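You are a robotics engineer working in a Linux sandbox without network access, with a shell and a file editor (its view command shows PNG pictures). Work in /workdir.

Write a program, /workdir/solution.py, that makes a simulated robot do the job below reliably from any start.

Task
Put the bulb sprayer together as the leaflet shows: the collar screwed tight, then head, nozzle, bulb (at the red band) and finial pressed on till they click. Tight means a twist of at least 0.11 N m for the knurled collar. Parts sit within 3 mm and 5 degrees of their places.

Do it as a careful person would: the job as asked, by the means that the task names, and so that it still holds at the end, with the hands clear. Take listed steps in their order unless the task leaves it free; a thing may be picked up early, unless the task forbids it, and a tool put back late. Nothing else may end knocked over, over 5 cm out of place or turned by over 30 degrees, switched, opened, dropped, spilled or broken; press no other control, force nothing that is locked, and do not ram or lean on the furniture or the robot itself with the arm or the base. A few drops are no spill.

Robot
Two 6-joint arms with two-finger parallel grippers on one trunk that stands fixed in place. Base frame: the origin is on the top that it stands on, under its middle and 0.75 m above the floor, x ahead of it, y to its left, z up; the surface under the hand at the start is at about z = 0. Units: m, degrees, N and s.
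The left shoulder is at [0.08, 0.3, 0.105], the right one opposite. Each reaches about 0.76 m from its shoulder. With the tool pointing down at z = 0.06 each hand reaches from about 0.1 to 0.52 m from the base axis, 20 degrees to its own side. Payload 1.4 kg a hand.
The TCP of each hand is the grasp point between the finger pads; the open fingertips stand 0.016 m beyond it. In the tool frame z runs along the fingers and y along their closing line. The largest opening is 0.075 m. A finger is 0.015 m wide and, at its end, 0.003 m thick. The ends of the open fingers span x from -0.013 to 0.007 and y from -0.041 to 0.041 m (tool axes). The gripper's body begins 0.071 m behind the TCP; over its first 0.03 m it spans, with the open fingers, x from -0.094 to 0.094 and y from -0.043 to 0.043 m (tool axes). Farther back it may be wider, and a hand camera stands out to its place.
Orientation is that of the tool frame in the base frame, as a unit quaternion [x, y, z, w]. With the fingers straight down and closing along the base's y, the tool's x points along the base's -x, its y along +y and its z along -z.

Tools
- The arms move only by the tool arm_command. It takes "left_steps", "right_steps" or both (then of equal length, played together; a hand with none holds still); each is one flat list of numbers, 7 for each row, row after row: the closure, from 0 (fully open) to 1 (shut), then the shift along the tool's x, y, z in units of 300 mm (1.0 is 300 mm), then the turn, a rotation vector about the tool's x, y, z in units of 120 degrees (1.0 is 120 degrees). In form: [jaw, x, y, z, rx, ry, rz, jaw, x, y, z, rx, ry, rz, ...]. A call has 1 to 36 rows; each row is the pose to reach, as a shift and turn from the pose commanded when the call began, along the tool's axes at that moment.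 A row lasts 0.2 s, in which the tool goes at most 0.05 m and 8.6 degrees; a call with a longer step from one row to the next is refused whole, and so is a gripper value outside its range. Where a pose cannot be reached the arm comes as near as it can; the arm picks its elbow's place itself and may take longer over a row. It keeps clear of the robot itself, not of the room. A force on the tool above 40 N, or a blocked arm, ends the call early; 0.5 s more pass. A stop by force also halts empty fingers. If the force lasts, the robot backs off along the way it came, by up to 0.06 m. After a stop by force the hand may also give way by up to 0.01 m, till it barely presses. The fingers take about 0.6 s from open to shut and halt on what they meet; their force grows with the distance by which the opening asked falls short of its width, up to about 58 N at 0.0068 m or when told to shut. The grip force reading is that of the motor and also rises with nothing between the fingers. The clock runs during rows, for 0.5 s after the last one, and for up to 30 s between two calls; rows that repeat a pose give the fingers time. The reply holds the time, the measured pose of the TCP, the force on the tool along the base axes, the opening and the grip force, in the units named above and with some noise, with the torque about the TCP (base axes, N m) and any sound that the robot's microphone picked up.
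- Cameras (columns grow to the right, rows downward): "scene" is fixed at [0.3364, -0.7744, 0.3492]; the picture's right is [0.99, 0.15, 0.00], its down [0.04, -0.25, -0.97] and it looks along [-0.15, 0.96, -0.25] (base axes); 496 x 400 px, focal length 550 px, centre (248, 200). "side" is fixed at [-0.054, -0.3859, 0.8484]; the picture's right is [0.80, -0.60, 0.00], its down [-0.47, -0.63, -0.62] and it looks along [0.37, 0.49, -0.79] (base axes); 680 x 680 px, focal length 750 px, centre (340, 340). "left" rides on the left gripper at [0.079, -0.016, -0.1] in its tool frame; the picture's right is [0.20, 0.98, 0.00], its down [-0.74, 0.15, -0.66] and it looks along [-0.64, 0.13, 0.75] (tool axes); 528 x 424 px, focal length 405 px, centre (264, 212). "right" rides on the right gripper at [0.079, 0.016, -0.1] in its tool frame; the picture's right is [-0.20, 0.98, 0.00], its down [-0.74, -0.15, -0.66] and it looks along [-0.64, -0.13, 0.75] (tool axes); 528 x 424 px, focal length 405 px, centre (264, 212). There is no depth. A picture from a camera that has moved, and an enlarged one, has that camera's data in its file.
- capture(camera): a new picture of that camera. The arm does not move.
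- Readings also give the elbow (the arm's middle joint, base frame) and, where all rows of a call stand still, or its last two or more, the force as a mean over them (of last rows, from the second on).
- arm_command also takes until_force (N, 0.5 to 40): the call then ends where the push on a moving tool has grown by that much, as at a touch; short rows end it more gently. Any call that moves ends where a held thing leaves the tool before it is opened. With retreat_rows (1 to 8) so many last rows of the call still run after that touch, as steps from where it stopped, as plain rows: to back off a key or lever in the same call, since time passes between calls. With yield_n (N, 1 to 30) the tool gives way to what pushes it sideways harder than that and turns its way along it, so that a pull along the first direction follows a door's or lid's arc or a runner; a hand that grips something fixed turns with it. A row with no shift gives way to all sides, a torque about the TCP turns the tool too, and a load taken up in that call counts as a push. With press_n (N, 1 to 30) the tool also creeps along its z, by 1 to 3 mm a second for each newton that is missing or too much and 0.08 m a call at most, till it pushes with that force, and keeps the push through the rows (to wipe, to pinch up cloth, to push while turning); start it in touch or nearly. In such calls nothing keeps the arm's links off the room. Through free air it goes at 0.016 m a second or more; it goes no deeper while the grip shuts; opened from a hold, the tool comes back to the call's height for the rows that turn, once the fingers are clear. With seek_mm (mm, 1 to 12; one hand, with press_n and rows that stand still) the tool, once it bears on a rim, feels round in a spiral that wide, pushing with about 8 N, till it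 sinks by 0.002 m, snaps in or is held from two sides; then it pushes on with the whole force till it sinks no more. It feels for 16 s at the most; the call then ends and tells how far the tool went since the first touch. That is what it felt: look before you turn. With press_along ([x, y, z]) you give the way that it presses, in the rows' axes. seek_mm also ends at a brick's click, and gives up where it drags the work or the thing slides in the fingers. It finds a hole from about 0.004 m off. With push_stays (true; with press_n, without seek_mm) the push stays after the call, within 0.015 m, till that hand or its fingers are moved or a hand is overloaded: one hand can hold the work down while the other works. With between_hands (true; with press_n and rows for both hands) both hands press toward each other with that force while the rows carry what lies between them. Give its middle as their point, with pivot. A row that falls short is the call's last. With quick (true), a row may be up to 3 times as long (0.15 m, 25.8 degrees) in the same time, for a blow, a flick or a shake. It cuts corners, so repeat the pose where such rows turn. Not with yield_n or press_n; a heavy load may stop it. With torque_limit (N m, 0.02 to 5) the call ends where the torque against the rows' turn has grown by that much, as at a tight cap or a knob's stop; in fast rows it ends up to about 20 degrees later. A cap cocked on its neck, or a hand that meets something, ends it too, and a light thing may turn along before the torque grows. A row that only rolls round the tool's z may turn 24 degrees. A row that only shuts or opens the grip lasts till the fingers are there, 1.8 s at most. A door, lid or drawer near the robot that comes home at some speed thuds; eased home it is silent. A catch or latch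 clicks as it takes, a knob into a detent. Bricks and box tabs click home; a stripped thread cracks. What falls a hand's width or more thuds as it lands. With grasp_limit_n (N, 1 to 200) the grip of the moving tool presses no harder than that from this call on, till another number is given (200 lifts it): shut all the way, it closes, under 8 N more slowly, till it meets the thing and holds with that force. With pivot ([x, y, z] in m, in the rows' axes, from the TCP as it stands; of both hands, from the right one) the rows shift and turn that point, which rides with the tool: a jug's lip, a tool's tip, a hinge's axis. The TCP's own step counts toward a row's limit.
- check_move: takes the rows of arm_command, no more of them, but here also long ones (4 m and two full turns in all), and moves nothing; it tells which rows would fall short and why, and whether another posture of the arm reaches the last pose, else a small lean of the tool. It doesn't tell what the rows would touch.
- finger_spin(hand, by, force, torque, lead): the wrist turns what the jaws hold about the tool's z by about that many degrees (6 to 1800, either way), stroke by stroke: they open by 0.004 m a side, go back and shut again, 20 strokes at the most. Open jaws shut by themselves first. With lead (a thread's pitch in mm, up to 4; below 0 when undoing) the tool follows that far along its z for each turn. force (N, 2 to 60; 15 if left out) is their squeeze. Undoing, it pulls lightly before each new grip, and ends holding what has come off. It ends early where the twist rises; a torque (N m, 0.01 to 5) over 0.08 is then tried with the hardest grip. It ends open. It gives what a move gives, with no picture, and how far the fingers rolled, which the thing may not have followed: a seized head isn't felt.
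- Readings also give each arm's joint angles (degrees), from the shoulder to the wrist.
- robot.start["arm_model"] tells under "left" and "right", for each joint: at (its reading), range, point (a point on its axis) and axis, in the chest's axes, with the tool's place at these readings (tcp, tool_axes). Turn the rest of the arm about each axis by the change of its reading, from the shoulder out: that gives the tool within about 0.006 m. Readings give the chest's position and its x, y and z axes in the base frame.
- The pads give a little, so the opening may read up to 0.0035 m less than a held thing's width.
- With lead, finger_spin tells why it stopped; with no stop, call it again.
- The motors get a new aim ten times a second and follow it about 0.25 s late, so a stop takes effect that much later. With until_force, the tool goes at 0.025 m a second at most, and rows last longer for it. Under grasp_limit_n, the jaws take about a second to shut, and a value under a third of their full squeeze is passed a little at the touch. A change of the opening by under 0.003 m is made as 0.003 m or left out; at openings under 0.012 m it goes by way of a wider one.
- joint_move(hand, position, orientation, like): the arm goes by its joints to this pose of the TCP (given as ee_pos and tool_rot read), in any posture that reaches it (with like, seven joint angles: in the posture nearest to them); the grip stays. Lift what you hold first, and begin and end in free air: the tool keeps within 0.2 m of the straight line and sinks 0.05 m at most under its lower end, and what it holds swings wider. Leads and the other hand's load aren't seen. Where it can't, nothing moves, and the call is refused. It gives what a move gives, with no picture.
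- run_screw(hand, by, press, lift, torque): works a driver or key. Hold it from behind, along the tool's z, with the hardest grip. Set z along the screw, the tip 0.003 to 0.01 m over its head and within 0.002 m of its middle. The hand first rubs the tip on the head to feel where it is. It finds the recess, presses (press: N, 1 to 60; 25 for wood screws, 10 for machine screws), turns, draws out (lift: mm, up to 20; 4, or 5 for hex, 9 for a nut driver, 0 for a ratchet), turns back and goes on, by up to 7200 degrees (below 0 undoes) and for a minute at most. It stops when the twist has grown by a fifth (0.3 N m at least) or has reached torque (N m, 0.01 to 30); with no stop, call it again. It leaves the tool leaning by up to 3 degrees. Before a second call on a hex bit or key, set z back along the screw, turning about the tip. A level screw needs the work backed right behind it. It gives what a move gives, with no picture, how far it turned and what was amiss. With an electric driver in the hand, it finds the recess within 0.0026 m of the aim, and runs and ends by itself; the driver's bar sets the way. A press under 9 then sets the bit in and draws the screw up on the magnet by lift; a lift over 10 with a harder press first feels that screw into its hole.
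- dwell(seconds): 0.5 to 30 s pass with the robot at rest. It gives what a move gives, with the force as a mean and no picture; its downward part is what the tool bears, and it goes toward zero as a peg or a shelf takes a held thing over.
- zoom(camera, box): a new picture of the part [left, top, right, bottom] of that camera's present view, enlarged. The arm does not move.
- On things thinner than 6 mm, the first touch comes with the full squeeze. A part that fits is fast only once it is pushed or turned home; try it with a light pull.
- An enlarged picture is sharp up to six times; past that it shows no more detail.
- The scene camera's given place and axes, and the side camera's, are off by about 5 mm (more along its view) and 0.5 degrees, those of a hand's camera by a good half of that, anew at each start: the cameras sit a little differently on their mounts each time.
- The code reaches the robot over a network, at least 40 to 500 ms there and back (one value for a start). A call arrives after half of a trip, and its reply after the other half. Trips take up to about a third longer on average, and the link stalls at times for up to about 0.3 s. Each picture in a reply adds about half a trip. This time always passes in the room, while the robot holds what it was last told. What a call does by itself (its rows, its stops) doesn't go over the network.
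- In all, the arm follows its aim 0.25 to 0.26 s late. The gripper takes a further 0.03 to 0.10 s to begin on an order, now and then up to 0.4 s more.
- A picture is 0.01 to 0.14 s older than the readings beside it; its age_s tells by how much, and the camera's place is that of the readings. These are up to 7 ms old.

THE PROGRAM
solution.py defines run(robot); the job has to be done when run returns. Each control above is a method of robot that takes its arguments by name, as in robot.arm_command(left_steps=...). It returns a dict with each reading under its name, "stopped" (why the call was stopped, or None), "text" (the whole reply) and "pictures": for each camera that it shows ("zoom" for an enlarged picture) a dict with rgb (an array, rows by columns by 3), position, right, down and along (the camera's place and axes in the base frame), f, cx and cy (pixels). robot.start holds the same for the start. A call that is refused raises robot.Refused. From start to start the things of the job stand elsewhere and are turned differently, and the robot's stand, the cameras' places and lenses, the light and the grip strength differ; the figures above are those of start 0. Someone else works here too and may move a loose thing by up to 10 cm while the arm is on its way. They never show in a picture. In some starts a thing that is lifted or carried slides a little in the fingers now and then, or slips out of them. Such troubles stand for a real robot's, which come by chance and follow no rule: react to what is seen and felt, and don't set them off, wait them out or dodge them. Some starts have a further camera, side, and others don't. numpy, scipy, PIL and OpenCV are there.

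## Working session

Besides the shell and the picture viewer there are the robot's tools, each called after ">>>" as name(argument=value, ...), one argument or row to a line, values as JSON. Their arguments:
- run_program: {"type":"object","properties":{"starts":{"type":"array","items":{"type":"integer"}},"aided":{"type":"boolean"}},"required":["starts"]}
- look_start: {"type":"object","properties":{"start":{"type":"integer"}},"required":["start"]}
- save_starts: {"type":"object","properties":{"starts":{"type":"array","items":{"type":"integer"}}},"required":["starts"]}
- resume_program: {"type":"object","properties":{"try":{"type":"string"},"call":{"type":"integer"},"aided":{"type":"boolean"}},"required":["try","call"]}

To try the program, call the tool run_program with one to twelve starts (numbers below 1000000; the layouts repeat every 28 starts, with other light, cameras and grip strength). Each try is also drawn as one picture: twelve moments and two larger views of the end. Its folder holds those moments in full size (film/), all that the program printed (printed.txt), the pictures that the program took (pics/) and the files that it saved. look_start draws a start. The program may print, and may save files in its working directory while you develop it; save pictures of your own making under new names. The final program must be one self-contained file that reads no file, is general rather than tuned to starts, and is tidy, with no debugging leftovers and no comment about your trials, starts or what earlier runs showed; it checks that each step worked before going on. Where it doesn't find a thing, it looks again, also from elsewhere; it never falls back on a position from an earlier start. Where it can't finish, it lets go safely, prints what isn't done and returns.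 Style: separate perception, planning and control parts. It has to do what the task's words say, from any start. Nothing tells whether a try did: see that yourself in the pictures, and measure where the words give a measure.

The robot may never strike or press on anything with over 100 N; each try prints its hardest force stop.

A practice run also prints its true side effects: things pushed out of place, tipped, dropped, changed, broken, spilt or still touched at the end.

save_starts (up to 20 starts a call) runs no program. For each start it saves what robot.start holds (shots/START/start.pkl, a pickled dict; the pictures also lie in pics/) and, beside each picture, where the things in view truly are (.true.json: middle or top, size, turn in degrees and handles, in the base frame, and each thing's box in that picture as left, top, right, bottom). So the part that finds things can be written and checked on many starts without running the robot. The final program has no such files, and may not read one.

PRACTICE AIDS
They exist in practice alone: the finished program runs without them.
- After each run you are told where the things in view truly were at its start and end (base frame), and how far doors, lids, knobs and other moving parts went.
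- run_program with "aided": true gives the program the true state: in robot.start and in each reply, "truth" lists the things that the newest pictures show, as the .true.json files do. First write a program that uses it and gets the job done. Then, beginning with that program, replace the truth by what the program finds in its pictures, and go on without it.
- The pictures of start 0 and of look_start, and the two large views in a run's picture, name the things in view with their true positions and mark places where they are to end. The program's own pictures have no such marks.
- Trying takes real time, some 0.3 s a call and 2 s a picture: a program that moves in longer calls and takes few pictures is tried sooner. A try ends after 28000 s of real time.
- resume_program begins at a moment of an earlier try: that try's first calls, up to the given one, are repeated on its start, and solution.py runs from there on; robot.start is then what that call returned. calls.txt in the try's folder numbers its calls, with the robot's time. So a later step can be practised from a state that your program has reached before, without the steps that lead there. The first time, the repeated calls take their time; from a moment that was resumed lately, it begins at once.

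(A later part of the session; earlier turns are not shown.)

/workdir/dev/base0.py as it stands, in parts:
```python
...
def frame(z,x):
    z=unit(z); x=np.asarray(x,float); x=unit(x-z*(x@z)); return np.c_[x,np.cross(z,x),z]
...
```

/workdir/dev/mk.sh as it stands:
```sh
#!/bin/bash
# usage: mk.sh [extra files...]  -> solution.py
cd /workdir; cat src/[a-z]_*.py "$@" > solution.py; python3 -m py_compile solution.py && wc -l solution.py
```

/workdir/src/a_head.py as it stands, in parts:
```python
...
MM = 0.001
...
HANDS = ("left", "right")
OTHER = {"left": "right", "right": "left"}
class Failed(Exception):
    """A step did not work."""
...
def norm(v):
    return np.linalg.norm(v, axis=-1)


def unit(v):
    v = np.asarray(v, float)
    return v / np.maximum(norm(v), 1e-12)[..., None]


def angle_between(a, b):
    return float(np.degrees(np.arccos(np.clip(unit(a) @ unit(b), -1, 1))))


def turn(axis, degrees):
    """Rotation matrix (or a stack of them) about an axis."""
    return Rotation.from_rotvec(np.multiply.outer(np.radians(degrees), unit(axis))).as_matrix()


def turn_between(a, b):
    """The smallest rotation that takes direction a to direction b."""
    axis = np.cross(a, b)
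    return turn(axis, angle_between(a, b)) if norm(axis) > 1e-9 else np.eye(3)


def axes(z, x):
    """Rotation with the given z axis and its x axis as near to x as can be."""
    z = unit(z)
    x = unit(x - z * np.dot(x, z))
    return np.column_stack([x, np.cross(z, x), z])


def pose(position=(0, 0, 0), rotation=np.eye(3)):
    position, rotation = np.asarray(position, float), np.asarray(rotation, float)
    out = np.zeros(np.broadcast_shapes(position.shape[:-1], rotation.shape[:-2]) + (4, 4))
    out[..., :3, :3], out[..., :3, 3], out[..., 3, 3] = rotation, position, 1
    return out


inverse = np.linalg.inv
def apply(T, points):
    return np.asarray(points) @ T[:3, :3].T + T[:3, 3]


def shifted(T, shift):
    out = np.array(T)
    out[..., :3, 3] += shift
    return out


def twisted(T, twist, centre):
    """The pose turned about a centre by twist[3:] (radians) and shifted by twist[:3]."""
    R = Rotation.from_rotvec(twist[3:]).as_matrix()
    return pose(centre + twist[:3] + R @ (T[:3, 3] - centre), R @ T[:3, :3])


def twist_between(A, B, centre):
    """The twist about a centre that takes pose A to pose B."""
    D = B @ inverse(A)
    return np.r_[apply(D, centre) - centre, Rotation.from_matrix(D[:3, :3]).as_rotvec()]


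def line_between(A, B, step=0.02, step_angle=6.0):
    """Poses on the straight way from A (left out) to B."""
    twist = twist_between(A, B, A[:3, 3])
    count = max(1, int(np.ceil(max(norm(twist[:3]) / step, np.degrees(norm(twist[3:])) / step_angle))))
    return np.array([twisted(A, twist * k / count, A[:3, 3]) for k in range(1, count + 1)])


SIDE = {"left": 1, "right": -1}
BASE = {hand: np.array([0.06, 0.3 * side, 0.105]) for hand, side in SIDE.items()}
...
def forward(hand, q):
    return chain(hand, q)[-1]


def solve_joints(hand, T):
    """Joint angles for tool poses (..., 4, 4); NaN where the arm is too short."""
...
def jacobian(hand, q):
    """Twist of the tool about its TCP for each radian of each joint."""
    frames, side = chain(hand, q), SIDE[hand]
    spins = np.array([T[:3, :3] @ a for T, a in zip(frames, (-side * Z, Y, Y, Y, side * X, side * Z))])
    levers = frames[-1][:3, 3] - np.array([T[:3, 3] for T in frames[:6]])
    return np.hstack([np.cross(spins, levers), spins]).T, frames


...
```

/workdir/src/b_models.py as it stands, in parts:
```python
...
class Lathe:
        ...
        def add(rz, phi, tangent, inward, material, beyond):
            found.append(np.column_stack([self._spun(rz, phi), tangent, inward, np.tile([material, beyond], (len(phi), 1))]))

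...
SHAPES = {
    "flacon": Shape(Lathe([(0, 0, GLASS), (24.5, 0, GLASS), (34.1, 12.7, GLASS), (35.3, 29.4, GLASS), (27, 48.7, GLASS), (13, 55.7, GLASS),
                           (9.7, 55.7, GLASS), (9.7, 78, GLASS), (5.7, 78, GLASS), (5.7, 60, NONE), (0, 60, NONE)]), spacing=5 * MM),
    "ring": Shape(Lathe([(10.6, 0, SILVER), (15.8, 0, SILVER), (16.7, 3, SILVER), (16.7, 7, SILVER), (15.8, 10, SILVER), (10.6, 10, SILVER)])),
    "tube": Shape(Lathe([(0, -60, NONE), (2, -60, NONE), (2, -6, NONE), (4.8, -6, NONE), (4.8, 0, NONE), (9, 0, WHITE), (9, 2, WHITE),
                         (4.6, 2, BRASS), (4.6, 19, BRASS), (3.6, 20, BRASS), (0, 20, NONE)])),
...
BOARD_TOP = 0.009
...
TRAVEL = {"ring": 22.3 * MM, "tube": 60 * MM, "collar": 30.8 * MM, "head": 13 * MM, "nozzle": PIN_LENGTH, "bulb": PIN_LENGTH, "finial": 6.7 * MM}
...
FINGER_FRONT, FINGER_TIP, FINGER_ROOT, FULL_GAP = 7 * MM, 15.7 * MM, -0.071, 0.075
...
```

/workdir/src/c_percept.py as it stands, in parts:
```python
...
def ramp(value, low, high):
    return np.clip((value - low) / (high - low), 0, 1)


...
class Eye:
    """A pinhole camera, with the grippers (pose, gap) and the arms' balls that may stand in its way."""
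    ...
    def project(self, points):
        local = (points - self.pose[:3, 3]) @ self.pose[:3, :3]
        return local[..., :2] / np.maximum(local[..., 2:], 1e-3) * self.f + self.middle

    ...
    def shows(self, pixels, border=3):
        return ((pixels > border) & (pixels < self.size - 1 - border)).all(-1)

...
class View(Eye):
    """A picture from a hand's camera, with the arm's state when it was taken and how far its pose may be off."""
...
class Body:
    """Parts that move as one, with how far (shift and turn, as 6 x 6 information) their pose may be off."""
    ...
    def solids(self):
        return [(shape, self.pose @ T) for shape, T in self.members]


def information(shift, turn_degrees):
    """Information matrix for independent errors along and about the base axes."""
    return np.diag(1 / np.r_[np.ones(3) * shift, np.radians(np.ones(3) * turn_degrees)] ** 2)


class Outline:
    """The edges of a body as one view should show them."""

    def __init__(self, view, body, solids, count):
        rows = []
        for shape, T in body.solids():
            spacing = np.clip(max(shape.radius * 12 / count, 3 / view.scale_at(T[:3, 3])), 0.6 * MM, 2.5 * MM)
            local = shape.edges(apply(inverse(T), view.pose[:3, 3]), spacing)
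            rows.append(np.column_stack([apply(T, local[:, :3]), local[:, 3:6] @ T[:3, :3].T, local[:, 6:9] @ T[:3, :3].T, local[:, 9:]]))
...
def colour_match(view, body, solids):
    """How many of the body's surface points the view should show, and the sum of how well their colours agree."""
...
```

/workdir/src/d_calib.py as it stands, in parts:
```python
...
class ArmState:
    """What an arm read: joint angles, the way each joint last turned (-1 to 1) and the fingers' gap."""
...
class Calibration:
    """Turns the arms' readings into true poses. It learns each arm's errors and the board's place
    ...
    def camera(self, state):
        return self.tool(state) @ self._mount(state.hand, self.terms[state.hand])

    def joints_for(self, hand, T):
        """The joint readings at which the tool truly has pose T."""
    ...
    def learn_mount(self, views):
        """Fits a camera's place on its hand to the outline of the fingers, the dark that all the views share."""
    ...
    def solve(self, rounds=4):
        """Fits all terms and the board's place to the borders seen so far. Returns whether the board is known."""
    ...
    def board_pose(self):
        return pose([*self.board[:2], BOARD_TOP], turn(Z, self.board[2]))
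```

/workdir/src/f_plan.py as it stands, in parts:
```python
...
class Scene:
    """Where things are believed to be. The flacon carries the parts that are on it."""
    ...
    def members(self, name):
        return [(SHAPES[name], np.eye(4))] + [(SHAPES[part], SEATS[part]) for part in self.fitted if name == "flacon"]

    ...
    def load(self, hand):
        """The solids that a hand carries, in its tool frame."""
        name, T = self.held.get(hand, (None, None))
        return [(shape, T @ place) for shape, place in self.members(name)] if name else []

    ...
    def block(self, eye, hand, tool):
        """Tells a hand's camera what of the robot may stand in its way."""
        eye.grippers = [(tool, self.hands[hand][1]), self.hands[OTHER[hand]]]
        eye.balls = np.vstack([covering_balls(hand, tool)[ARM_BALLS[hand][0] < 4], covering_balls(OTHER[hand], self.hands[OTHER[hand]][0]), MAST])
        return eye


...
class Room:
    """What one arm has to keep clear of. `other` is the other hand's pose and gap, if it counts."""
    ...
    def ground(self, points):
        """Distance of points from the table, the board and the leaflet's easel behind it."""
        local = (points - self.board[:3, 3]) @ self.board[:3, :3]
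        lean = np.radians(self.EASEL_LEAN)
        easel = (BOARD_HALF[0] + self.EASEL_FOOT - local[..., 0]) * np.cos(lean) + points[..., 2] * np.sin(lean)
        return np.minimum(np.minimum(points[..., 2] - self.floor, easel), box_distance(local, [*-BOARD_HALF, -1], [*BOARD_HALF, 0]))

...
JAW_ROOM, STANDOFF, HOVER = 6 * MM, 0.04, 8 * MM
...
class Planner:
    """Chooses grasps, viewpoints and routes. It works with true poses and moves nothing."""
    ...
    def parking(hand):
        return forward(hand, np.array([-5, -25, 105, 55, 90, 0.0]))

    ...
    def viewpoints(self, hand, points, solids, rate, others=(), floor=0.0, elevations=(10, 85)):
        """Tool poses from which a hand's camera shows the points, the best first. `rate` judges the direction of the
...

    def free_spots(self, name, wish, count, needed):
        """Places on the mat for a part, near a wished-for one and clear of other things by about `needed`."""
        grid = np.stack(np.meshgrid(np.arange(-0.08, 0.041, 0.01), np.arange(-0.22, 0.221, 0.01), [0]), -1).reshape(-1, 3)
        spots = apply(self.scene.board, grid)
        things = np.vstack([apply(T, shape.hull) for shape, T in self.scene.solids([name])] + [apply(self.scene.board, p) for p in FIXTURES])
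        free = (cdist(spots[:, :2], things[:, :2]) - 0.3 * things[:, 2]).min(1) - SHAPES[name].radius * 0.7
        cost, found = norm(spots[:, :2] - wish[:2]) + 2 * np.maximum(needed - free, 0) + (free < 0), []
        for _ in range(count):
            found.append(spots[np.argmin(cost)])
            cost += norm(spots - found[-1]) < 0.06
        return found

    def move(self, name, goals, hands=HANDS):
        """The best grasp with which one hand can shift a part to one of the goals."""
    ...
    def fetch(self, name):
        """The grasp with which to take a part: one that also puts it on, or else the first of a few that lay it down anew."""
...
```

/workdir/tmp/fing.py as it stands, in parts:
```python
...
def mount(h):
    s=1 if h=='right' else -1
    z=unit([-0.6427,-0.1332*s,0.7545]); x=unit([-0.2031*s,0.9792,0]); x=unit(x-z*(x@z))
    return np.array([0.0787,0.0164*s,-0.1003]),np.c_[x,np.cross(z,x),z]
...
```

```bash
cd /workdir && python3 - <<'E'
s=open('src/c_percept.py').read()
a=s.index("def information("); b=s.index("class Outline")
s=s[:a]+'''def information(shift, turn_degrees, frame=np.eye(3)):
    """Information matrix for independent errors along and about the axes of a frame."""
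    both = np.kron(np.eye(2), frame)
    return both / np.r_[np.ones(3) * shift, np.radians(np.ones(3) * turn_degrees)] ** 2 @ both.T


'''+s[b:]
open('src/c_percept.py','w').write(s)
E
cat > src/g_control.py <<'E'


# ======================================================================================
# Control
# ======================================================================================

def read_joints(hand, reply):
    """An arm's joint angles, made finer by the tool pose that is read beside them."""
    q = np.delete(reply[f"{hand}_joint angles"], 2)
    read = pose(reply[f"{hand}_ee_pos"], Rotation.from_quat(reply[f"{hand}_tool_rot"]).as_matrix())
    J, frames = jacobian(hand, q)
    weights = 1 / np.r_[[0.11 * MM] * 3, np.radians([0.06] * 3)]
    wanted = np.r_[twist_between(frames[-1], read, frames[-1][:3, 3]) * weights, np.zeros(6)]
    return q + np.degrees(np.linalg.lstsq(np.vstack([J * weights[:, None], np.eye(6) / np.radians(0.04)]), wanted, rcond=None)[0])


class Rig:
    """Sends moves to the robot, takes pictures and keeps the scene up with the readings."""

    ROWS = 36

    def __init__(self, robot, calibration, scene):
        self.robot, self.calibration, self.scene = robot, calibration, scene
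        self.closure = dict.fromkeys(HANDS, 0.0)
        self.ways = dict.fromkeys(HANDS, np.zeros(6))
        self.reply, self.states = robot.start, {}
        self.update()

    def update(self):
        for hand in HANDS:
            self.states[hand] = ArmState(hand, read_joints(hand, self.reply), self.ways[hand], self.reply[f"{hand}_finger_gap"])
            self.scene.hands[hand] = self.calibration.tool(self.states[hand]), self.states[hand].gap
            if hand in self.scene.held:
                name, in_hand = self.scene.held[hand]
                self.scene.poses[name] = self.tool(hand) @ in_hand

    def tool(self, hand):
        return self.scene.hands[hand][0]

    def gap(self, hand):
        return self.scene.hands[hand][1]

    def call(self, control, **arguments):
        try:
            self.reply = getattr(self.robot, control)(**arguments)
        except self.robot.Refused as refusal:
            raise Failed(f"{control} was refused: {refusal}") from None
        self.update()
        return self.reply

    def _rows(self, hand, joints):
        """Rows that lead from the first of these joint readings through the others."""
        for step in np.diff(joints, axis=0):
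            self.ways[hand] = np.clip(self.ways[hand] + step / 0.15, -1, 1)
        tools = forward(hand, joints)
        steps = inverse(tools[0]) @ tools[1:]
        turns = np.degrees(Rotation.from_matrix(steps[:, :3, :3]).as_rotvec())
        return np.column_stack([np.full(len(steps), self.closure[hand]), steps[:, :3, 3] / 0.3, turns / 120]).ravel().tolist()

    def follow(self, hand, tools, **options):
        """Takes a hand through true poses. Returns why it stopped early, or None."""
        joints = np.array([self.calibration.joints_for(hand, T) for T in (self.tool(hand), *tools)])
        if np.isnan(joints).any():
            raise Failed(f"the {hand} arm is too short for its move")
        for first in range(0, len(tools), self.ROWS):
            reply = self.call("arm_command", **{f"{hand}_steps": self._rows(hand, joints[first:first + self.ROWS + 1])}, **options)
            if reply["stopped"] or "out of reach" in reply["text"]:
                return reply["stopped"] or "out of reach"
        return None

    def straight(self, hand, goal, step=0.02, **options):
        return self.follow(hand, line_between(self.tool(hand), goal, step), **options)

    def stay(self, hand, rows, **options):
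        return self.follow(hand, [self.tool(hand)] * rows, **options)

    def settle(self, hand, goal, point, within, free_along=0 * Z):
        """Corrects a hand's pose till a point that rides with it (given at the goal) is near enough to its place."""
        for _ in range(6):
            off = twist_between(goal, self.tool(hand), point)
            if norm(off[:3] - free_along * (off[:3] @ free_along)) < within and norm(off[:3]) < 3 * within and np.degrees(norm(off[3:])) < 0.8:
                return
            self.straight(hand, twisted(goal, off * min(0.25, 0.4 * MM / norm(off[:3])), point))

    def jaws(self, hand, gap, **options):
        self.closure[hand] = float(np.clip(1 - gap / FULL_GAP, 0, 1))
        self.stay(hand, 1, **options)

    def relax(self, hand):
        """Takes back what a hand's command has gone beyond the thing that it pushes on."""
        self.call("joint_move", hand=hand, position=list(self.reply[f"{hand}_ee_pos"]), orientation=list(self.reply[f"{hand}_tool_rot"]))

    def look(self, hand, points=None):
        """A picture from a hand's camera, enlarged round the points if there are any."""
        state = self.states[hand]
        where = self.calibration.camera(state)
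        if points is None:
            picture = self.robot.capture(camera=hand)["pictures"][hand]
        else:
            eye = Eye(self.robot.start["pictures"][hand], where)
            pixels = np.clip(eye.project(points), 0, eye.size)
            half = eye.size / 2 * np.clip((np.ptp(pixels, axis=0) / eye.size).max(), 1 / 6, 0.98)
            middle = np.clip((pixels.min(0) + pixels.max(0)) / 2, half, eye.size - half)
            picture = self.robot.zoom(camera=hand, box=np.r_[middle - half, middle + half].astype(int).tolist())["pictures"]["zoom"]
        return self.scene.block(View(picture, where, state), hand, self.tool(hand))
E
cat > src/h_job.py <<'E'


# ======================================================================================
# The job
# ======================================================================================

STATION = np.array([0.24, 0.02])
CORNERS = np.array(list(itertools.product((-1, 1), repeat=3)))


class Job:
    def __init__(self, robot):
        self.calibration, self.scene = Calibration(), Scene()
        self.rig = Rig(robot, self.calibration, self.scene)
        self.planner = Planner(self.scene, self.calibration, robot.start["pictures"])
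        self.views = []

    # ---- moving about

    def go(self, hand, goal, floor=0.0):
        """Takes a hand to a pose by a clear route, the other hand giving way if it has to."""
        route = self.planner.route(hand, goal, self.rig.gap(hand), floor)
        if route is None and self.park(OTHER[hand]):
            route = self.planner.route(hand, goal, self.rig.gap(hand), floor)
        if route is None:
            raise Failed(f"no clear route for the {hand} hand")
        stopped = self.rig.follow(hand, route)
        if stopped:
            raise Failed(f"the {hand} hand stopped on its way: {stopped}")

    def park(self, hand):
        goal = self.planner.parking(hand)
        if norm((goal - self.rig.tool(hand))[:3, 3]) < 0.03:
            return False
        route = self.planner.route(hand, goal, self.rig.gap(hand))
        return route is not None and not self.rig.follow(hand, route)

    # ---- looking

    def survey(self):
        points = np.stack(np.meshgrid(np.arange(0.02, 0.44, 0.03), np.arange(-0.33, 0.4, 0.03), [0.015]), -1).reshape(-1, 3)
        points = points[cdist(points[:, :2], [[0, 0], BASE["left"][:2], BASE["right"][:2]]).min(1) > 0.08]
        for hand in HANDS:
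            self.park(hand)
        for hand in HANDS:
            wanted = ramp(points[:, 1] * SIDE[hand], -0.16, -0.06) * (0.3 + ramp(points[:, 0], 0.08, 0.14))
            views = []
            for tool in self.planner.survey(hand, points, wanted, 8, 0.11):
                self.go(hand, tool, 0.1)
                views.append(self.rig.look(hand))
                self.calibration.add(views[-1])
            self.calibration.learn_mount(views)
            self.views += views
            self.park(hand)
        if not self.calibration.solve():
            raise Failed("the board is not in sight")
        self.scene.board = self.calibration.board_pose()
        self.rig.update()
        for view in self.views:
            view.pose = self.calibration.camera(view.state)
            view.grippers[0] = self.calibration.tool(view.state), view.state.gap

    def around(self, name, room):
        T = self.scene.poses[name]
        hull = np.vstack([apply(T @ place, shape.hull[::4]) for shape, place in self.scene.members(name)])
        return (hull[:, None] + CORNERS * room).reshape(-1, 3)

    def recheck(self, name, hand):
        """Has a hand's camera confirm where a resting part is."""
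        view = self.rig.look(hand, self.around(name, 8 * MM))
        view.slack = information(0.05 * MM, 0.01)
        T = self.scene.poses[name]
        upright = abs(T[2, 2]) > 0.995
        body = Body(self.scene.members(name), T, information([4 * MM, 4 * MM, 0.6 * MM], [0.3, 0.3, 3] if upright else [2, 2, 10]), 7 * MM)
        fit_bodies([view], [body], self.scene.solids([name]))
        if body.support < 0.3 or body.colour < 0.35:
            raise Failed(f"the {name} is not where it was")
        self.scene.poses[name] = body.pose

    def measure(self, hand, name):
        """Looks with both cameras at a held part and at what it goes on."""
        scene, seat = self.scene, self.scene.seat(name)
        mouth = apply(seat, Z * (TRAVEL[name] if name != "tube" else 0))
        points = np.vstack([mouth + CORNERS * 18 * MM, apply(scene.poses[name], Z * 10 * MM) + CORNERS * 16 * MM])
        views = [self.rig.look(h, points) for h in (hand, OTHER[hand])]
        views[0].slack = information(0.05 * MM, 0.01)
        part = Body(scene.members(name), scene.poses[name], information([2 * MM, 0.4 * MM, 2 * MM], [0.7, 4, 0.7], self.rig.tool(hand)[:3, :3]))
        base = Body(scene.members("flacon"), scene.poses["flacon"], information([3 * MM, 3 * MM, 1.5 * MM], [0.5, 0.5, 3]), 4 * MM, mouth)
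        fit_bodies(views, [part, base], scene.solids([name, "flacon"]))
        scene.held[hand] = name, inverse(self.rig.tool(hand)) @ part.pose
        scene.poses.update({name: part.pose, "flacon": base.pose})

    # ---- handling

    def take(self, name, pick):
        hand, scene, rig = pick.hand, self.scene, self.rig
        self.park(OTHER[hand])
        if rig.closure[hand]:
            rig.jaws(hand, FULL_GAP)
        self.go(hand, shifted(scene.poses[name] @ pick.grasp, Z * STANDOFF))
        self.recheck(name, hand)
        tool = scene.poses[name] @ pick.grasp
        rig.closure[hand] = 1 - (pick.width + 2 * JAW_ROOM) / FULL_GAP
        rig.straight(hand, shifted(tool, Z * 0.025))
        near = shifted(tool, Z * 0.012)
        rig.straight(hand, near)
        rig.settle(hand, near, near[:3, 3], 0.9 * MM, Z)
        rig.straight(hand, tool, until_force=6)
        rig.jaws(hand, 0)
        if abs(rig.gap(hand) - pick.width) > 4.5 * MM:
            raise Failed(f"the {name} is not between the jaws")
        in_hand = inverse(rig.tool(hand)) @ scene.poses[name]
        wanted = inverse(pick.grasp)
        across = wanted[1, :3]
        in_hand = twisted(in_hand, np.r_[0, 0, 0, np.cross(in_hand[:3, :3] @ across, Y)], apply(in_hand, pick.grasp[:3, 3]))
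        scene.held[hand] = name, shifted(in_hand, -Y * apply(in_hand, pick.grasp[:3, 3])[1])
        rig.update()

    def release(self, hand):
        self.rig.jaws(hand, self.rig.gap(hand) + 2 * JAW_ROOM)
        self.scene.held.pop(hand, None)

    def lay(self, hand, goal):
        name, in_hand = self.scene.held[hand]
        tool = goal @ inverse(in_hand)
        self.go(hand, shifted(tool, Z * 6 * MM))
        self.rig.straight(hand, shifted(tool, -Z * 1.5 * MM), until_force=5)
        self.release(hand)
        self.scene.poses[name] = shifted(goal, (self.scene.poses[name] - goal)[:3, 3] * [1, 1, 0])

    def aimed(self, hand, name, short):
        """The tool pose that has the held part in line with its seat and `short` of it."""
        T, seat = self.scene.poses[name], self.scene.seat(name)
        return pose(apply(seat, Z * short), turn_between(T[:3, 2], seat[:3, 2]) @ T[:3, :3]) @ inverse(self.scene.held[hand][1])

    def short_of_seat(self, name):
        return apply(inverse(self.scene.seat(name)), self.scene.poses[name][:3, 3])

    def present(self, hand, name):
        """Brings a held part over its seat, with the other hand's camera watching."""
        scene, seat = self.scene, self.scene.seat(name)
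        seated = self.planner.seating(hand, name)
        hover = shifted(seated, seat[:3, 2] * (TRAVEL[name] + HOVER))
        now = scene.hands[hand]
        scene.hands[hand] = hover, now[1]
        mouth = apply(seat, Z * (TRAVEL[name] if name != "tube" else 0))
        own = unit(mouth - (hover @ self.calibration.mount[hand])[:3, 3])
        points = mouth + np.vstack([CORNERS * [7, 7, 4] + Z * z for z in (0, 14)]) * MM
        tools = self.planner.viewpoints(OTHER[hand], points, (), lambda rays: 0.1 + np.abs(np.cross(rays, own) @ seat[:3, 2]),
                                        [(hover, now[1] + 0.012), (seated, now[1] + 0.012)], elevations=(10, 55))
        scene.hands[hand] = now
        self.go(hand, hover)
        if self.rig.closure[OTHER[hand]]:
            self.rig.jaws(OTHER[hand], FULL_GAP)
        self.go(OTHER[hand], tools[0])

    def line_up(self, hand, name, short):
        for _ in range(4):
            self.measure(hand, name)
            off = self.short_of_seat(name)
            goal = self.aimed(hand, name, short)
            if norm(off[:2]) < 0.5 * MM and abs(off[2] - short) < 1.5 * MM and angle_between(self.scene.poses[name][:3, 2], self.scene.seat(name)[:3, 2]) < 1.5:
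                return
            self.rig.settle(hand, goal, apply(self.scene.seat(name), Z * short), 0.4 * MM, self.scene.seat(name)[:3, 2])
E
python3 - <<'E'
s=open('/workdir/src/f_plan.py').read()
s=s.replace('''    def free_spots(self''','''    def seating(self, hand, name):
        """The best tool pose in which a hand has the part that it holds on its seat."""
        seat, in_hand = self.scene.seat(name), self.scene.held[hand][1]
        tools = seat @ pose(0 * Z, turn(Z, np.arange(0, 360, 10))) @ inverse(in_hand)
        costs = self.costs(Room(self.scene, hand), tools, self.scene.hands[hand][1], seat[:3, 2] * (TRAVEL[name] + HOVER))
        costs += np.nan_to_num(np.abs(solve_joints(hand, tools)[:, 5])) / 200
        if np.isinf(costs.min()):
            raise Failed(f"the {name} can't be put on as it is held")
        return tools[np.argmin(costs)]

    def free_spots(self''')
open('/workdir/src/f_plan.py','w').write(s)
E
cat > dev/dbg.py <<'E'


# ---------------- dev hooks
import os,pickle,time,glob
np.set_printoptions(precision=1,suppress=True,linewidth=200)
G=dict(n=0,calls=0,truth={},job=None,verbose=True,t0=time.time())
def P(*a): print(*a,flush=True)
def _draw(view,bodies,others=()):
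    im=view.rgb.copy(); solids=[s for b in bodies for s in b.solids()]+list(others)
    for b,c in zip(bodies,[(0,255,0),(0,255,255),(255,0,255)]):
        for u in Outline(view,b,solids,160).pixels: cv2.circle(im,tuple(int(x) for x in np.rint(u*16)),13,c,-1,cv2.LINE_AA,4)
    return im
def _name(b): return [n for n,s in SHAPES.items() if s is b.members[0][0]][0]
_fit=fit_bodies
def fit_bodies(views,bodies,others=(),**k):
    before=[b.pose for b in bodies]; vb=[v.pose for v in views]
    _fit(views,bodies,others,**k); G['n']+=1
    if not G['verbose']: return
    P('  fit%03d'%G['n'],*['%s d%s a%.1f s%.2f c%.2f n%d;'%(_name(b),twist_between(p,b.pose,b.centre)[:3]*1000,np.degrees(norm(twist_between(p,b.pose,b.centre)[3:])),b.support,b.colour,b.count) for b,p in zip(bodies,before)],
      'views',*[twist_between(p,v.pose,bodies[0].centre)[:3]*1000 for p,v in zip(vb[1:],views[1:])])
    cv2.imwrite('fit%03d_%s.jpg'%(G['n'],_name(bodies[0])),np.hstack([_draw(v,bodies,others) for v in views[:4]])[:,:,::-1])
class Spy:
    def __init__(s,robot): s._r=robot; s.start=robot.start; s.Refused=robot.Refused; s._note(robot.start)
    def _note(s,r):
        for t in r.get('truth') or []: G['truth'][t['name'].split()[-1]]=t
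    def __getattr__(s,name):
        def f(**k):
            G['calls']+=1
            try: r=getattr(s._r,name)(**k)
            except s._r.Refused as e: P('REFUSED',name,e); G['calls']-=1; raise
            s._note(r)
            if name not in('zoom','capture'):
                extra=[l for l in r['text'].split('\n') if l and not l.startswith(('left_','right_','time_s','chest'))]
                opts={a:b for a,b in k.items() if not a.endswith('_steps') and a not in('position','orientation')}
                if opts or extra or r['stopped']:
                    hs=[k['hand']] if 'hand' in k else [h for h in HANDS if h+'_steps' in k]
                    P('   #%d %.0fs'%(G['calls'],r['time_s']),name,opts,*['%s F%s T%s gap%.1f'%(h[0],np.array(r[h+'_ft_force']),r[h+'_ft_torque'],r[h+'_finger_gap']*1000) for h in hs],'STOP' if r['stopped'] else '',' | '.join(extra)[:400])
            return r
        return f
def truth_rel(*names):
    T=G['truth']; f=np.array(T['flacon']['centre'])-Z*0.039
    P('  TRUTH flacon',f*1000,T['flacon']['yaw'],T['flacon']['tilt'],*['%s %s y%s t%s;'%(n,(np.array(T[n]['centre'])-f)*1000,T[n]['yaw'],T[n]['tilt']) for n in names if n in T])
def from_truth(job):
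    T=G['truth']; sc=job.scene; B=sc.board; tb=T['board']; M=B@inverse(pose([*tb['centre'][:2],BOARD_TOP],turn(Z,tb['yaw']+90)))
    sc.poses['tube']=B@pose(np.array([45,220,63])*MM); sc.poses['nozzle']=B@pose(np.array([-45,-228,14])*MM,axes(Y,Z)); sc.poses['bulb']=B@pose(np.array([65,-142.5,20])*MM,axes(-Y,Z))
    for n in ['flacon','ring','collar','head','finial']:
        S=SHAPES[n]; c=apply(M,T[n]['centre']); t=T[n]['tilt']; best=(-1,None)
        W=[v for v in job.views if v.shows(v.project(c),25)]
        for R in [turn(Z,a)@turn(X,t)@turn(Z,f) for a in (range(0,360,10) if t%180 else [0]) for f in ((0,180) if n=='head' else (0,))]:
            b=Body([(S,np.eye(4))],pose(c-R@S.centre,R),information(3*MM,5 if t%180 else 0.1),reach=4*MM)
            s=np.sum([colour_match(v,b,[]) for v in W[:4]],0); s=s[1]/max(s[0],1)
            if s>best[0]: best=(s,b)
        b=best[1]; first=[v.pose for v in W]
        if t%180: fit_bodies(W[:4],[b])
        for v,p in zip(W,first): v.pose=p
        sc.poses[n]=shifted(b.pose,-Z*Room(sc,'left').ground(apply(b.pose,S.hull)).min())
def save(job,tag):
    st=dict(cal=job.calibration.__dict__,scene=job.scene.__dict__,closure=job.rig.closure,ways=job.rig.ways,calls=G['calls'],n=G['n'],truth=G['truth'],
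            lens={h:job.planner.lenses[h] for h in HANDS},extra=G.get('extra'))
    pickle.dump(st,open('ck_%s.pkl'%tag,'wb')); P('== checkpoint',tag,'call',G['calls'],'real %.0fs'%(time.time()-G['t0']))
def restore(robot,path):
    st=pickle.load(open(path,'rb')); robot.start=dict(robot.start,pictures=st['lens']); job=Job(robot)
    job.calibration.__dict__.update(st['cal']); job.scene.__dict__.update(st['scene']); job.rig.closure=st['closure']; job.rig.ways=st['ways']
    G.update(calls=st['calls'],n=st['n'],extra=st.get('extra')); G['truth']=dict(st['truth'],**G['truth']); job.rig.update(); return job
def dump_views(views,name):
    pickle.dump([dict(rgb=v.rgb,f=v.f,middle=v.middle,pose=v.pose,grippers=v.grippers,balls=v.balls,state=v.state.__dict__) for v in views],open(name,'wb'))
E
cat > dev/x2.py <<'E'
def run(robot):
    robot=Spy(robot); job=Job(robot); sc,rig,pl=job.scene,job.rig,job.planner
    job.survey(); P('board',job.calibration.board*[1000,1000,1],job.calibration.misfit,len(job.calibration.sights)); dump_views(job.views,'survey.pkl')
    from_truth(job); save(job,'survey')
    for k in range(3):
        spot=pl.free_spots('flacon',STATION,1,0.02)[0]; F=sc.poses['flacon']
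        p=pl.move('flacon',[(0,pose(spot,turn(Z,a)@F[:3,:3])) for a in (0,-45,45)])
        try: job.take('flacon',p); break
        except Failed as e:
            P(e); keep=dict(sc.poses); rig.look(p.hand); job.park(p.hand); rig.look(p.hand); from_truth(job); sc.poses.update({n:T for n,T in keep.items() if n!='flacon'})
    job.lay(p.hand,p.lay); save(job,'flacon')
    for n in ['ring','tube','collar']:
        p=pl.fetch(n); P(n,p.hand); job.take(n,p); h=p.hand
        if n=='tube': rig.straight(h,shifted(rig.tool(h),Z*(TRAVEL[n]+HOVER)))
        job.present(h,n); job.line_up(h,n,TRAVEL[n]+3*MM); P('off',job.short_of_seat(n)*1000); save(job,n+'_lined')
        rig.straight(h,job.aimed(h,n,-2*MM),step=0.005,until_force=5); P('off',job.short_of_seat(n)*1000)
        job.measure(h,n); P('off',job.short_of_seat(n)*1000); truth_rel('ring','tube','collar')
        if n=='collar': save(job,'collar_on'); break
        job.release(h); del sc.poses[n]; sc.fitted.append(n); save(job,n)
E
dev/mk.sh dev/dbg.py dev/x2.py
```

```text
1585 solution.py
```

>>> run_program(
  starts=[9],
  aided=true,
)

```text
start 9: the program ran to its end; ended at 232 s after 141 calls; force stops 0; side effects: at collar is still touched; picture: runs/012_start9/film.png
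truly, at the start (base frame, m): cut glass flacon middle [0.258, -0.027, 0.048], turned -38.0 degrees; fluted neck ring middle [0.313, 0.264, 0.014], turned -101.0 degrees; dip tube middle [0.308, 0.22, 0.052], turned -90.0 degrees; knurled collar middle [0.34, 0.147, 0.017], turned -18.0 degrees; spray head middle [0.2, -0.138, 0.017], turned -112.0 degrees; spray nozzle middle [0.218, -0.211, 0.023], turned 167.0 degrees; netted bulb middle [0.328, -0.184, 0.029], turned 92.0 degrees; enamel finial middle [0.261, 0.182, 0.017], turned -80.0 degrees; sprayer leaflet middle [0.533, 0.013, 0.133], turned -87.0 degrees; sprayer kit board middle [0.263, 0.0, 0.036], turned -90.0 degrees
truly, at the end (base frame, m): cut glass flacon middle [0.241, 0.02, 0.048], turned -38.0 degrees; fluted neck ring middle [0.241, 0.019, 0.07], turned -152.0 degrees; dip tube middle [0.241, 0.02, 0.067], turned -75.0 degrees; knurled collar middle [0.24, 0.019, 0.115], turned -48.0 degrees; spray head middle [0.2, -0.138, 0.017], turned -112.0 degrees; spray nozzle middle [0.218, -0.211, 0.023], turned 166.0 degrees; netted bulb middle [0.328, -0.184, 0.029], turned 92.0 degrees; enamel finial middle [0.263, 0.183, 0.017], turned -23.0 degrees; sprayer kit board middle [0.263, 0.0, 0.036], turned -90.0 degrees; sprayer leaflet middle [0.533, 0.013, 0.133], turned -87.0 degrees
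command {} l F[ 1.5 -5.8  2.4] T[0.08, -0.05, 0.03] gap27.0  left joints allow a turn about the tool's z of: [10.0, -230.0]
   #124 220s arm_command {} l F[ 1.5 -5.2  2.2] T[0.06, -0.03, 0.04] gap27.0  left joints allow a turn about the tool's z of: [10.0, -230.0]
  fit017 collar d[-0.1 -0.  -0.1] a0.1 s0.48 c0.97 n217; flacon d[-0.4 -0.5 -2.2] a0.6 s0.42 c0.91 n347; views [1.3 2.1 1.4]
   #127 222s arm_command {} l F[-1.1  3.  -0.5] T[0.05, 0.01, 0.04] gap27.0  left joints allow a turn about the tool's z of: [10.0, -230.0]
  fit018 collar d[-0.1 -0.  -0.1] a0.1 s0.47 c0.96 n218; flacon d[-0.7 -0.8 -0.2] a0.1 s0.47 c0.90 n366; views [0.5 1.9 0.9]
   #130 224s arm_command {} l F[ 0.3 -1.1  1.2] T[0.0, 0.01, 0.04] gap27.0  left joints allow a turn about the tool's z of: [10.0, -230.0]
   #131 225s arm_command {} l F[-2.   5.8 -4. ] T[0.02, -0.05, -0.07] gap27.0  left joints allow a turn about the tool's z of: [10.0, -230.0]
   #132 226s arm_command {} l F[-2.   4.9 -1.5] T[-0.07, 0.01, -0.02] gap27.0  left joints allow a turn about the tool's z of: [10.0, -230.0]
   #133 227s arm_command {} l F[ 1.2 -2.7  0.5] T[-0.05, 0.04, -0.04] gap27.0  left joints allow a turn about the tool's z of: [10.0, -230.0]
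   #134 228s arm_command {} l F[ 0.3  1.3 -1.6] T[0.0, 0.0, -0.01] gap27.0  left joints allow a turn about the tool's z of: [10.0, -230.0]
   #135 228s arm_command {} l F[ 0.8 -1.7 -0.4] T[-0.04, 0.0, -0.01] gap27.0  left joints allow a turn about the tool's z of: [10.0, -230.0]
  fit019 collar d[-0.2 -0.1 -0.2] a0.2 s0.47 c0.96 n217; flacon d[ 0.1  0.3 -0.4] a0.2 s0.45 c0.91 n354; views [0.4 2.3 0.6]
   #138 230s arm_command {} l F[ 0.7 -2.1 -1.9] T[-0.04, -0.01, 0.02] gap27.0  left joints allow a turn about the tool's z of: [10.0, -230.0]
off [ 0.1 -0.1 33.2]
== checkpoint collar_lined call 138 real 225s
   #139 231s arm_command {'until_force': 5} l F[-1.5  1.3 -2.3] T[-0.01, 0.01, 0.0] gap27.0 STOP left joints allow a turn about the tool's z of: [10.0, -230.0] | stopped in row 2 (left hand): the force on the tool changed by as much as was asked; the commanded pose now lies on the row's line, as far along as the tool got
off [-0.3  0.8 32.5]
  fit020 collar d[-0. -0. -0.] a0.1 s0.47 c0.93 n216; flacon d[ 0.5  0.2 -0.1] a0.0 s0.44 c0.92 n352; views [0.8 2.5 0.7]
off [-0.8  0.7 32.6]
  TRUTH flacon [241.  20.   9.] -38.0 0 ring [ 0. -1. 61.] y-152.0 t0; tube [ 0.  0. 58.] y-75.0 t0; collar [ -1.  -1. 106.] y-48.0 t1;
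== checkpoint collar_on call 141 real 229s
```

```bash
cd /workdir && grep -v "^   #.*{} " runs/012_start9/printed.txt | sed 's/left joints allow[^|]*//; s/the force on the tool changed.*//' | cut -c1-220; grep -c . runs/012_start9/calls.txt
```

```text
board [262.4   1.8   0.1] 0.1879728983946375 16
  fit001 head d[ 0.1 -0.4 -0.8] a1.9 s0.73 c0.72 n604; views [0.3 0.5 0.6] [-0.1 -0.9  0.4] [-0.1 -0.2 -0.2]
  fit002 finial d[ 0.8  0.1 -1.7] a3.6 s0.77 c0.71 n212; views [0.4 0.1 0.8] [-0.1 -0.8  0.4] [-1.3 -0.2 -0.7]
== checkpoint survey call 37 real 58s
  fit003 flacon d[-0.6 -0.3  0.3] a0.5 s0.53 c0.76 n131; views
   #43 89s arm_command {'until_force': 6} l F[0.5 1.2 1.4] T[0.03, 0.02, -0.04] gap31.6  
   #46 93s arm_command {'until_force': 5} l F[ 2.9 -5.2  2.1] T[-0.04, 0.02, -0.01] gap19.2 STOP | stopped in row 1 (left hand): 
== checkpoint flacon call 47 real 76s
ring left
  fit004 ring d[ 0.1 -1.8  0.6] a0.2 s0.52 c0.78 n220; views
   #54 108s arm_command {'until_force': 6} l F[-0.9  0.8  1.7] T[-0.03, 0.05, -0.02] gap45.1  
  fit005 ring d[-1.8 -0.6 -1.3] a0.5 s0.57 c0.84 n234; flacon d[ 2.1  1.2 -0.2] a0.4 s0.69 c0.85 n87; views [-0.4 -0.4  0.4]
  fit006 ring d[-0.9 -0.3  0.8] a0.4 s0.48 c0.80 n317; flacon d[-3.7 -3.4  2.6] a0.6 s0.64 c0.78 n121; views [-0.1  0.   1.7]
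  fit007 ring d[ 0.  -0.  -0.1] a1.6 s0.40 c0.81 n319; flacon d[ 0.2 -0.2  0.7] a0.2 s0.58 c0.79 n130; views [ 0.2 -0.2  2.3]
off [-0.   0.5 24.6]
== checkpoint ring_lined call 71 real 122s
   #72 140s arm_command {'until_force': 5} l F[-2.   2.4  1.9] T[0.06, -0.08, 0.05] gap30.2  
off [ 0.7 -0.3 -0.2]
  fit008 ring d[-0.4 -0.3 -0.1] a1.5 s0.45 c0.66 n228; flacon d[ 1.3  0.7 -1.3] a0.7 s0.71 c0.77 n157; views [1.9 0.8 1. ]
off [-0.8 -1.4  1. ]
  TRUTH flacon [241.  20.   9.] -38.0 0 ring [ 0. -1. 61.] y-152.0 t1; tube [ 67. 200.  43.] y-90.0 t0; collar [ 99. 127.   8.] y-18.0 t0;
== checkpoint ring call 75 real 127s
tube left
  fit009 tube d[-1.2 -0.7  0.5] a0.1 s0.57 c0.95 n56; views
   #82 156s arm_command {'until_force': 6} l F[-0.4  0.5  1. ] T[-0.03, 0.05, 0.02] gap21.1  
  fit010 tube d[-0.9 -0.5  0.1] a1.4 s0.36 c0.70 n81; flacon d[ 1.5  1.6 -0.4] a0.1 s0.51 c0.97 n184; views [-0.5 -0.3  0.6]
  fit011 tube d[-0.  -0.1 -0.6] a1.3 s0.69 c0.97 n70; flacon d[-3.  -2.4  0.8] a0.5 s0.46 c0.85 n351; views [-0.9  0.1  0.6]
  fit012 tube d[-0.4 -0.1  0.3] a0.2 s0.71 c0.97 n69; flacon d[-0.6 -0.4  0.8] a0.1 s0.44 c0.85 n364; views [0.4 1.2 0. ]
  fit013 tube d[-0.1 -0.1  0.2] a0.3 s0.70 c0.96 n71; flacon d[-0.1 -0.2  0.5] a0.1 s0.43 c0.86 n356; views [0.3 1.4 0.4]
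off [-0.1  0.  62.2]
== checkpoint tube_lined call 105 real 178s
   #106 189s arm_command {'until_force': 5} l F[-0.6  4.7 -3.2] T[0.01, 0.03, -0.04] gap8.4 STOP | stopped in row 3 (left hand): 
off [-0.8 -2.7 57.6]
  fit014 tube d[-0.9 -0.1 -0.2] a2.3 s0.73 c0.96 n70; flacon d[ 1.4  0.6 -0.3] a0.6 s0.42 c0.86 n377; views [1.  1.2 0.9]
off [-2.8 -2.9 57.7]
  TRUTH flacon [241.  20.   9.] -38.0 0 ring [ 0. -1. 61.] y-152.0 t0; tube [ -2.  -5. 118.] y-55.0 t3; collar [ 99. 127.   8.] y-18.0 t0;
== checkpoint tube call 109 real 183s
collar left
  fit015 collar d[ 0.9 -0.1 -0.5] a0.2 s0.74 c0.99 n179; views
   #117 208s arm_command {'until_force': 6} l F[-0.5 -0.1  2.4] T[0.04, 0.09, 0.02] gap39.7  
  fit016 collar d[0.2 0.3 0.3] a0.9 s0.49 c0.90 n219; flacon d[ 3.2  2.5 -2.1] a0.6 s0.36 c0.80 n362; views [1.7 1.7 0. ]
  fit017 collar d[-0.1 -0.  -0.1] a0.1 s0.48 c0.97 n217; flacon d[-0.4 -0.5 -2.2] a0.6 s0.42 c0.91 n347; views [1.3 2.1 1.4]
  fit018 collar d[-0.1 -0.  -0.1] a0.1 s0.47 c0.96 n218; flacon d[-0.7 -0.8 -0.2] a0.1 s0.47 c0.90 n366; views [0.5 1.9 0.9]
  fit019 collar d[-0.2 -0.1 -0.2] a0.2 s0.47 c0.96 n217; flacon d[ 0.1  0.3 -0.4] a0.2 s0.45 c0.91 n354; views [0.4 2.3 0.6]
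off [ 0.1 -0.1 33.2]
== checkpoint collar_lined call 138 real 225s
   #139 231s arm_command {'until_force': 5} l F[-1.5  1.3 -2.3] T[-0.01, 0.01, 0.0] gap27.0 STOP | stopped in row 2 (left hand): 
off [-0.3  0.8 32.5]
  fit020 collar d[-0. -0. -0.] a0.1 s0.47 c0.93 n216; flacon d[ 0.5  0.2 -0.1] a0.0 s0.44 c0.92 n352; views [0.8 2.5 0.7]
off [-0.8  0.7 32.6]
  TRUTH flacon [241.  20.   9.] -38.0 0 ring [ 0. -1. 61.] y-152.0 t0; tube [ 0.  0. 58.] y-75.0 t0; collar [ -1.  -1. 106.] y-48.0 t1;
== checkpoint collar_on call 141 real 229s
141
```

View /workdir/runs/012_start9/film.png

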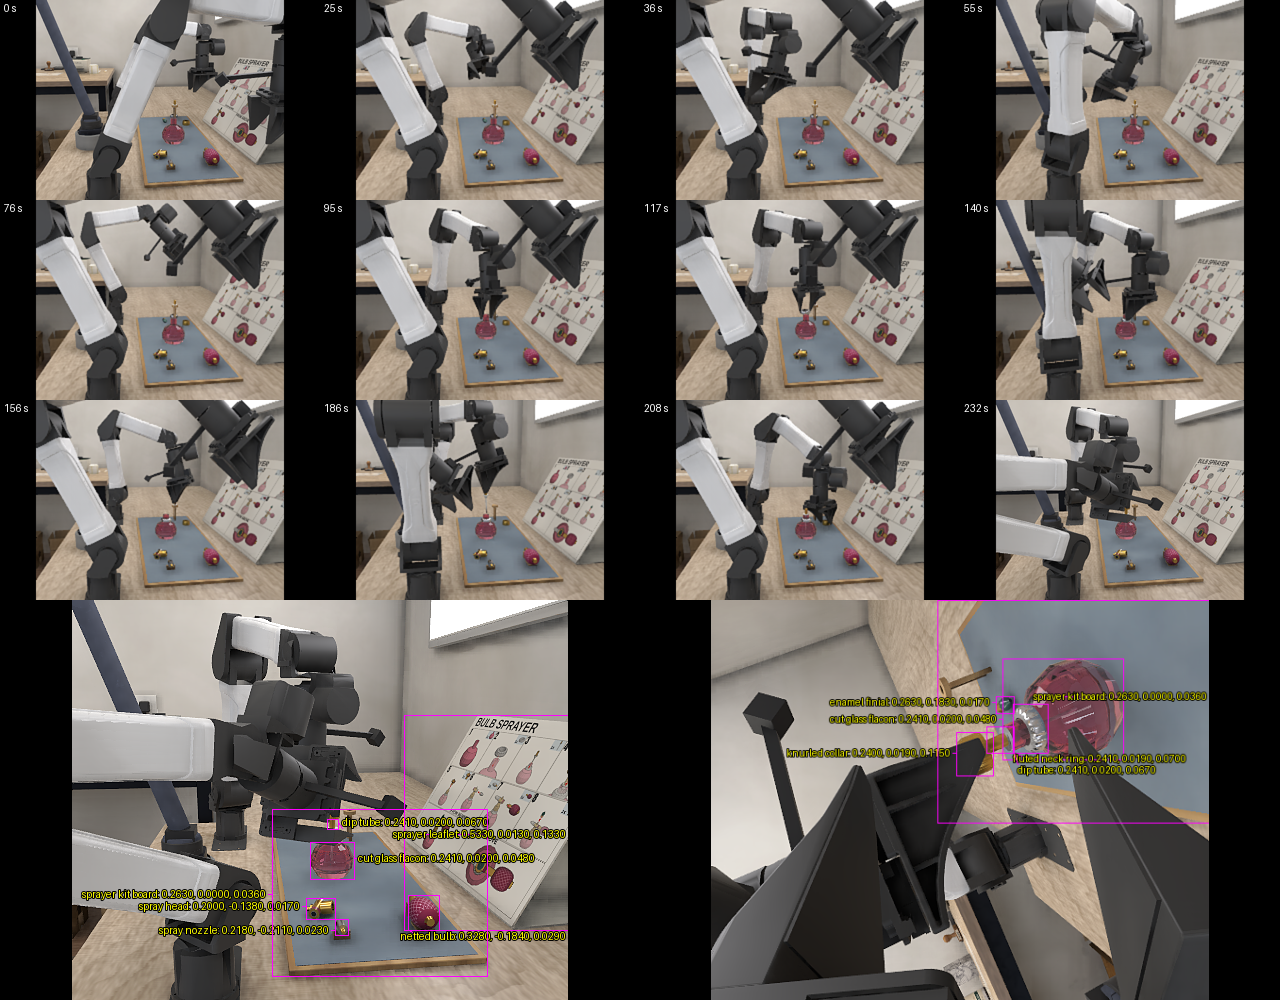

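```bash
cd /workdir && python3 - <<'E'
import cv2,numpy as np
d='runs/012_start9/'
import glob
ims=[cv2.imread(glob.glob(d+'fit%03d*'%k)[0]) for k in (5,6,10,11,16,19)]
cv2.imwrite('tmp/a.png',cv2.resize(np.vstack([np.hstack(ims[i:i+2]) for i in (0,2,4)]),None,fx=0.85,fy=0.85,interpolation=cv2.INTER_AREA))
E
```

```text
(no output)
```

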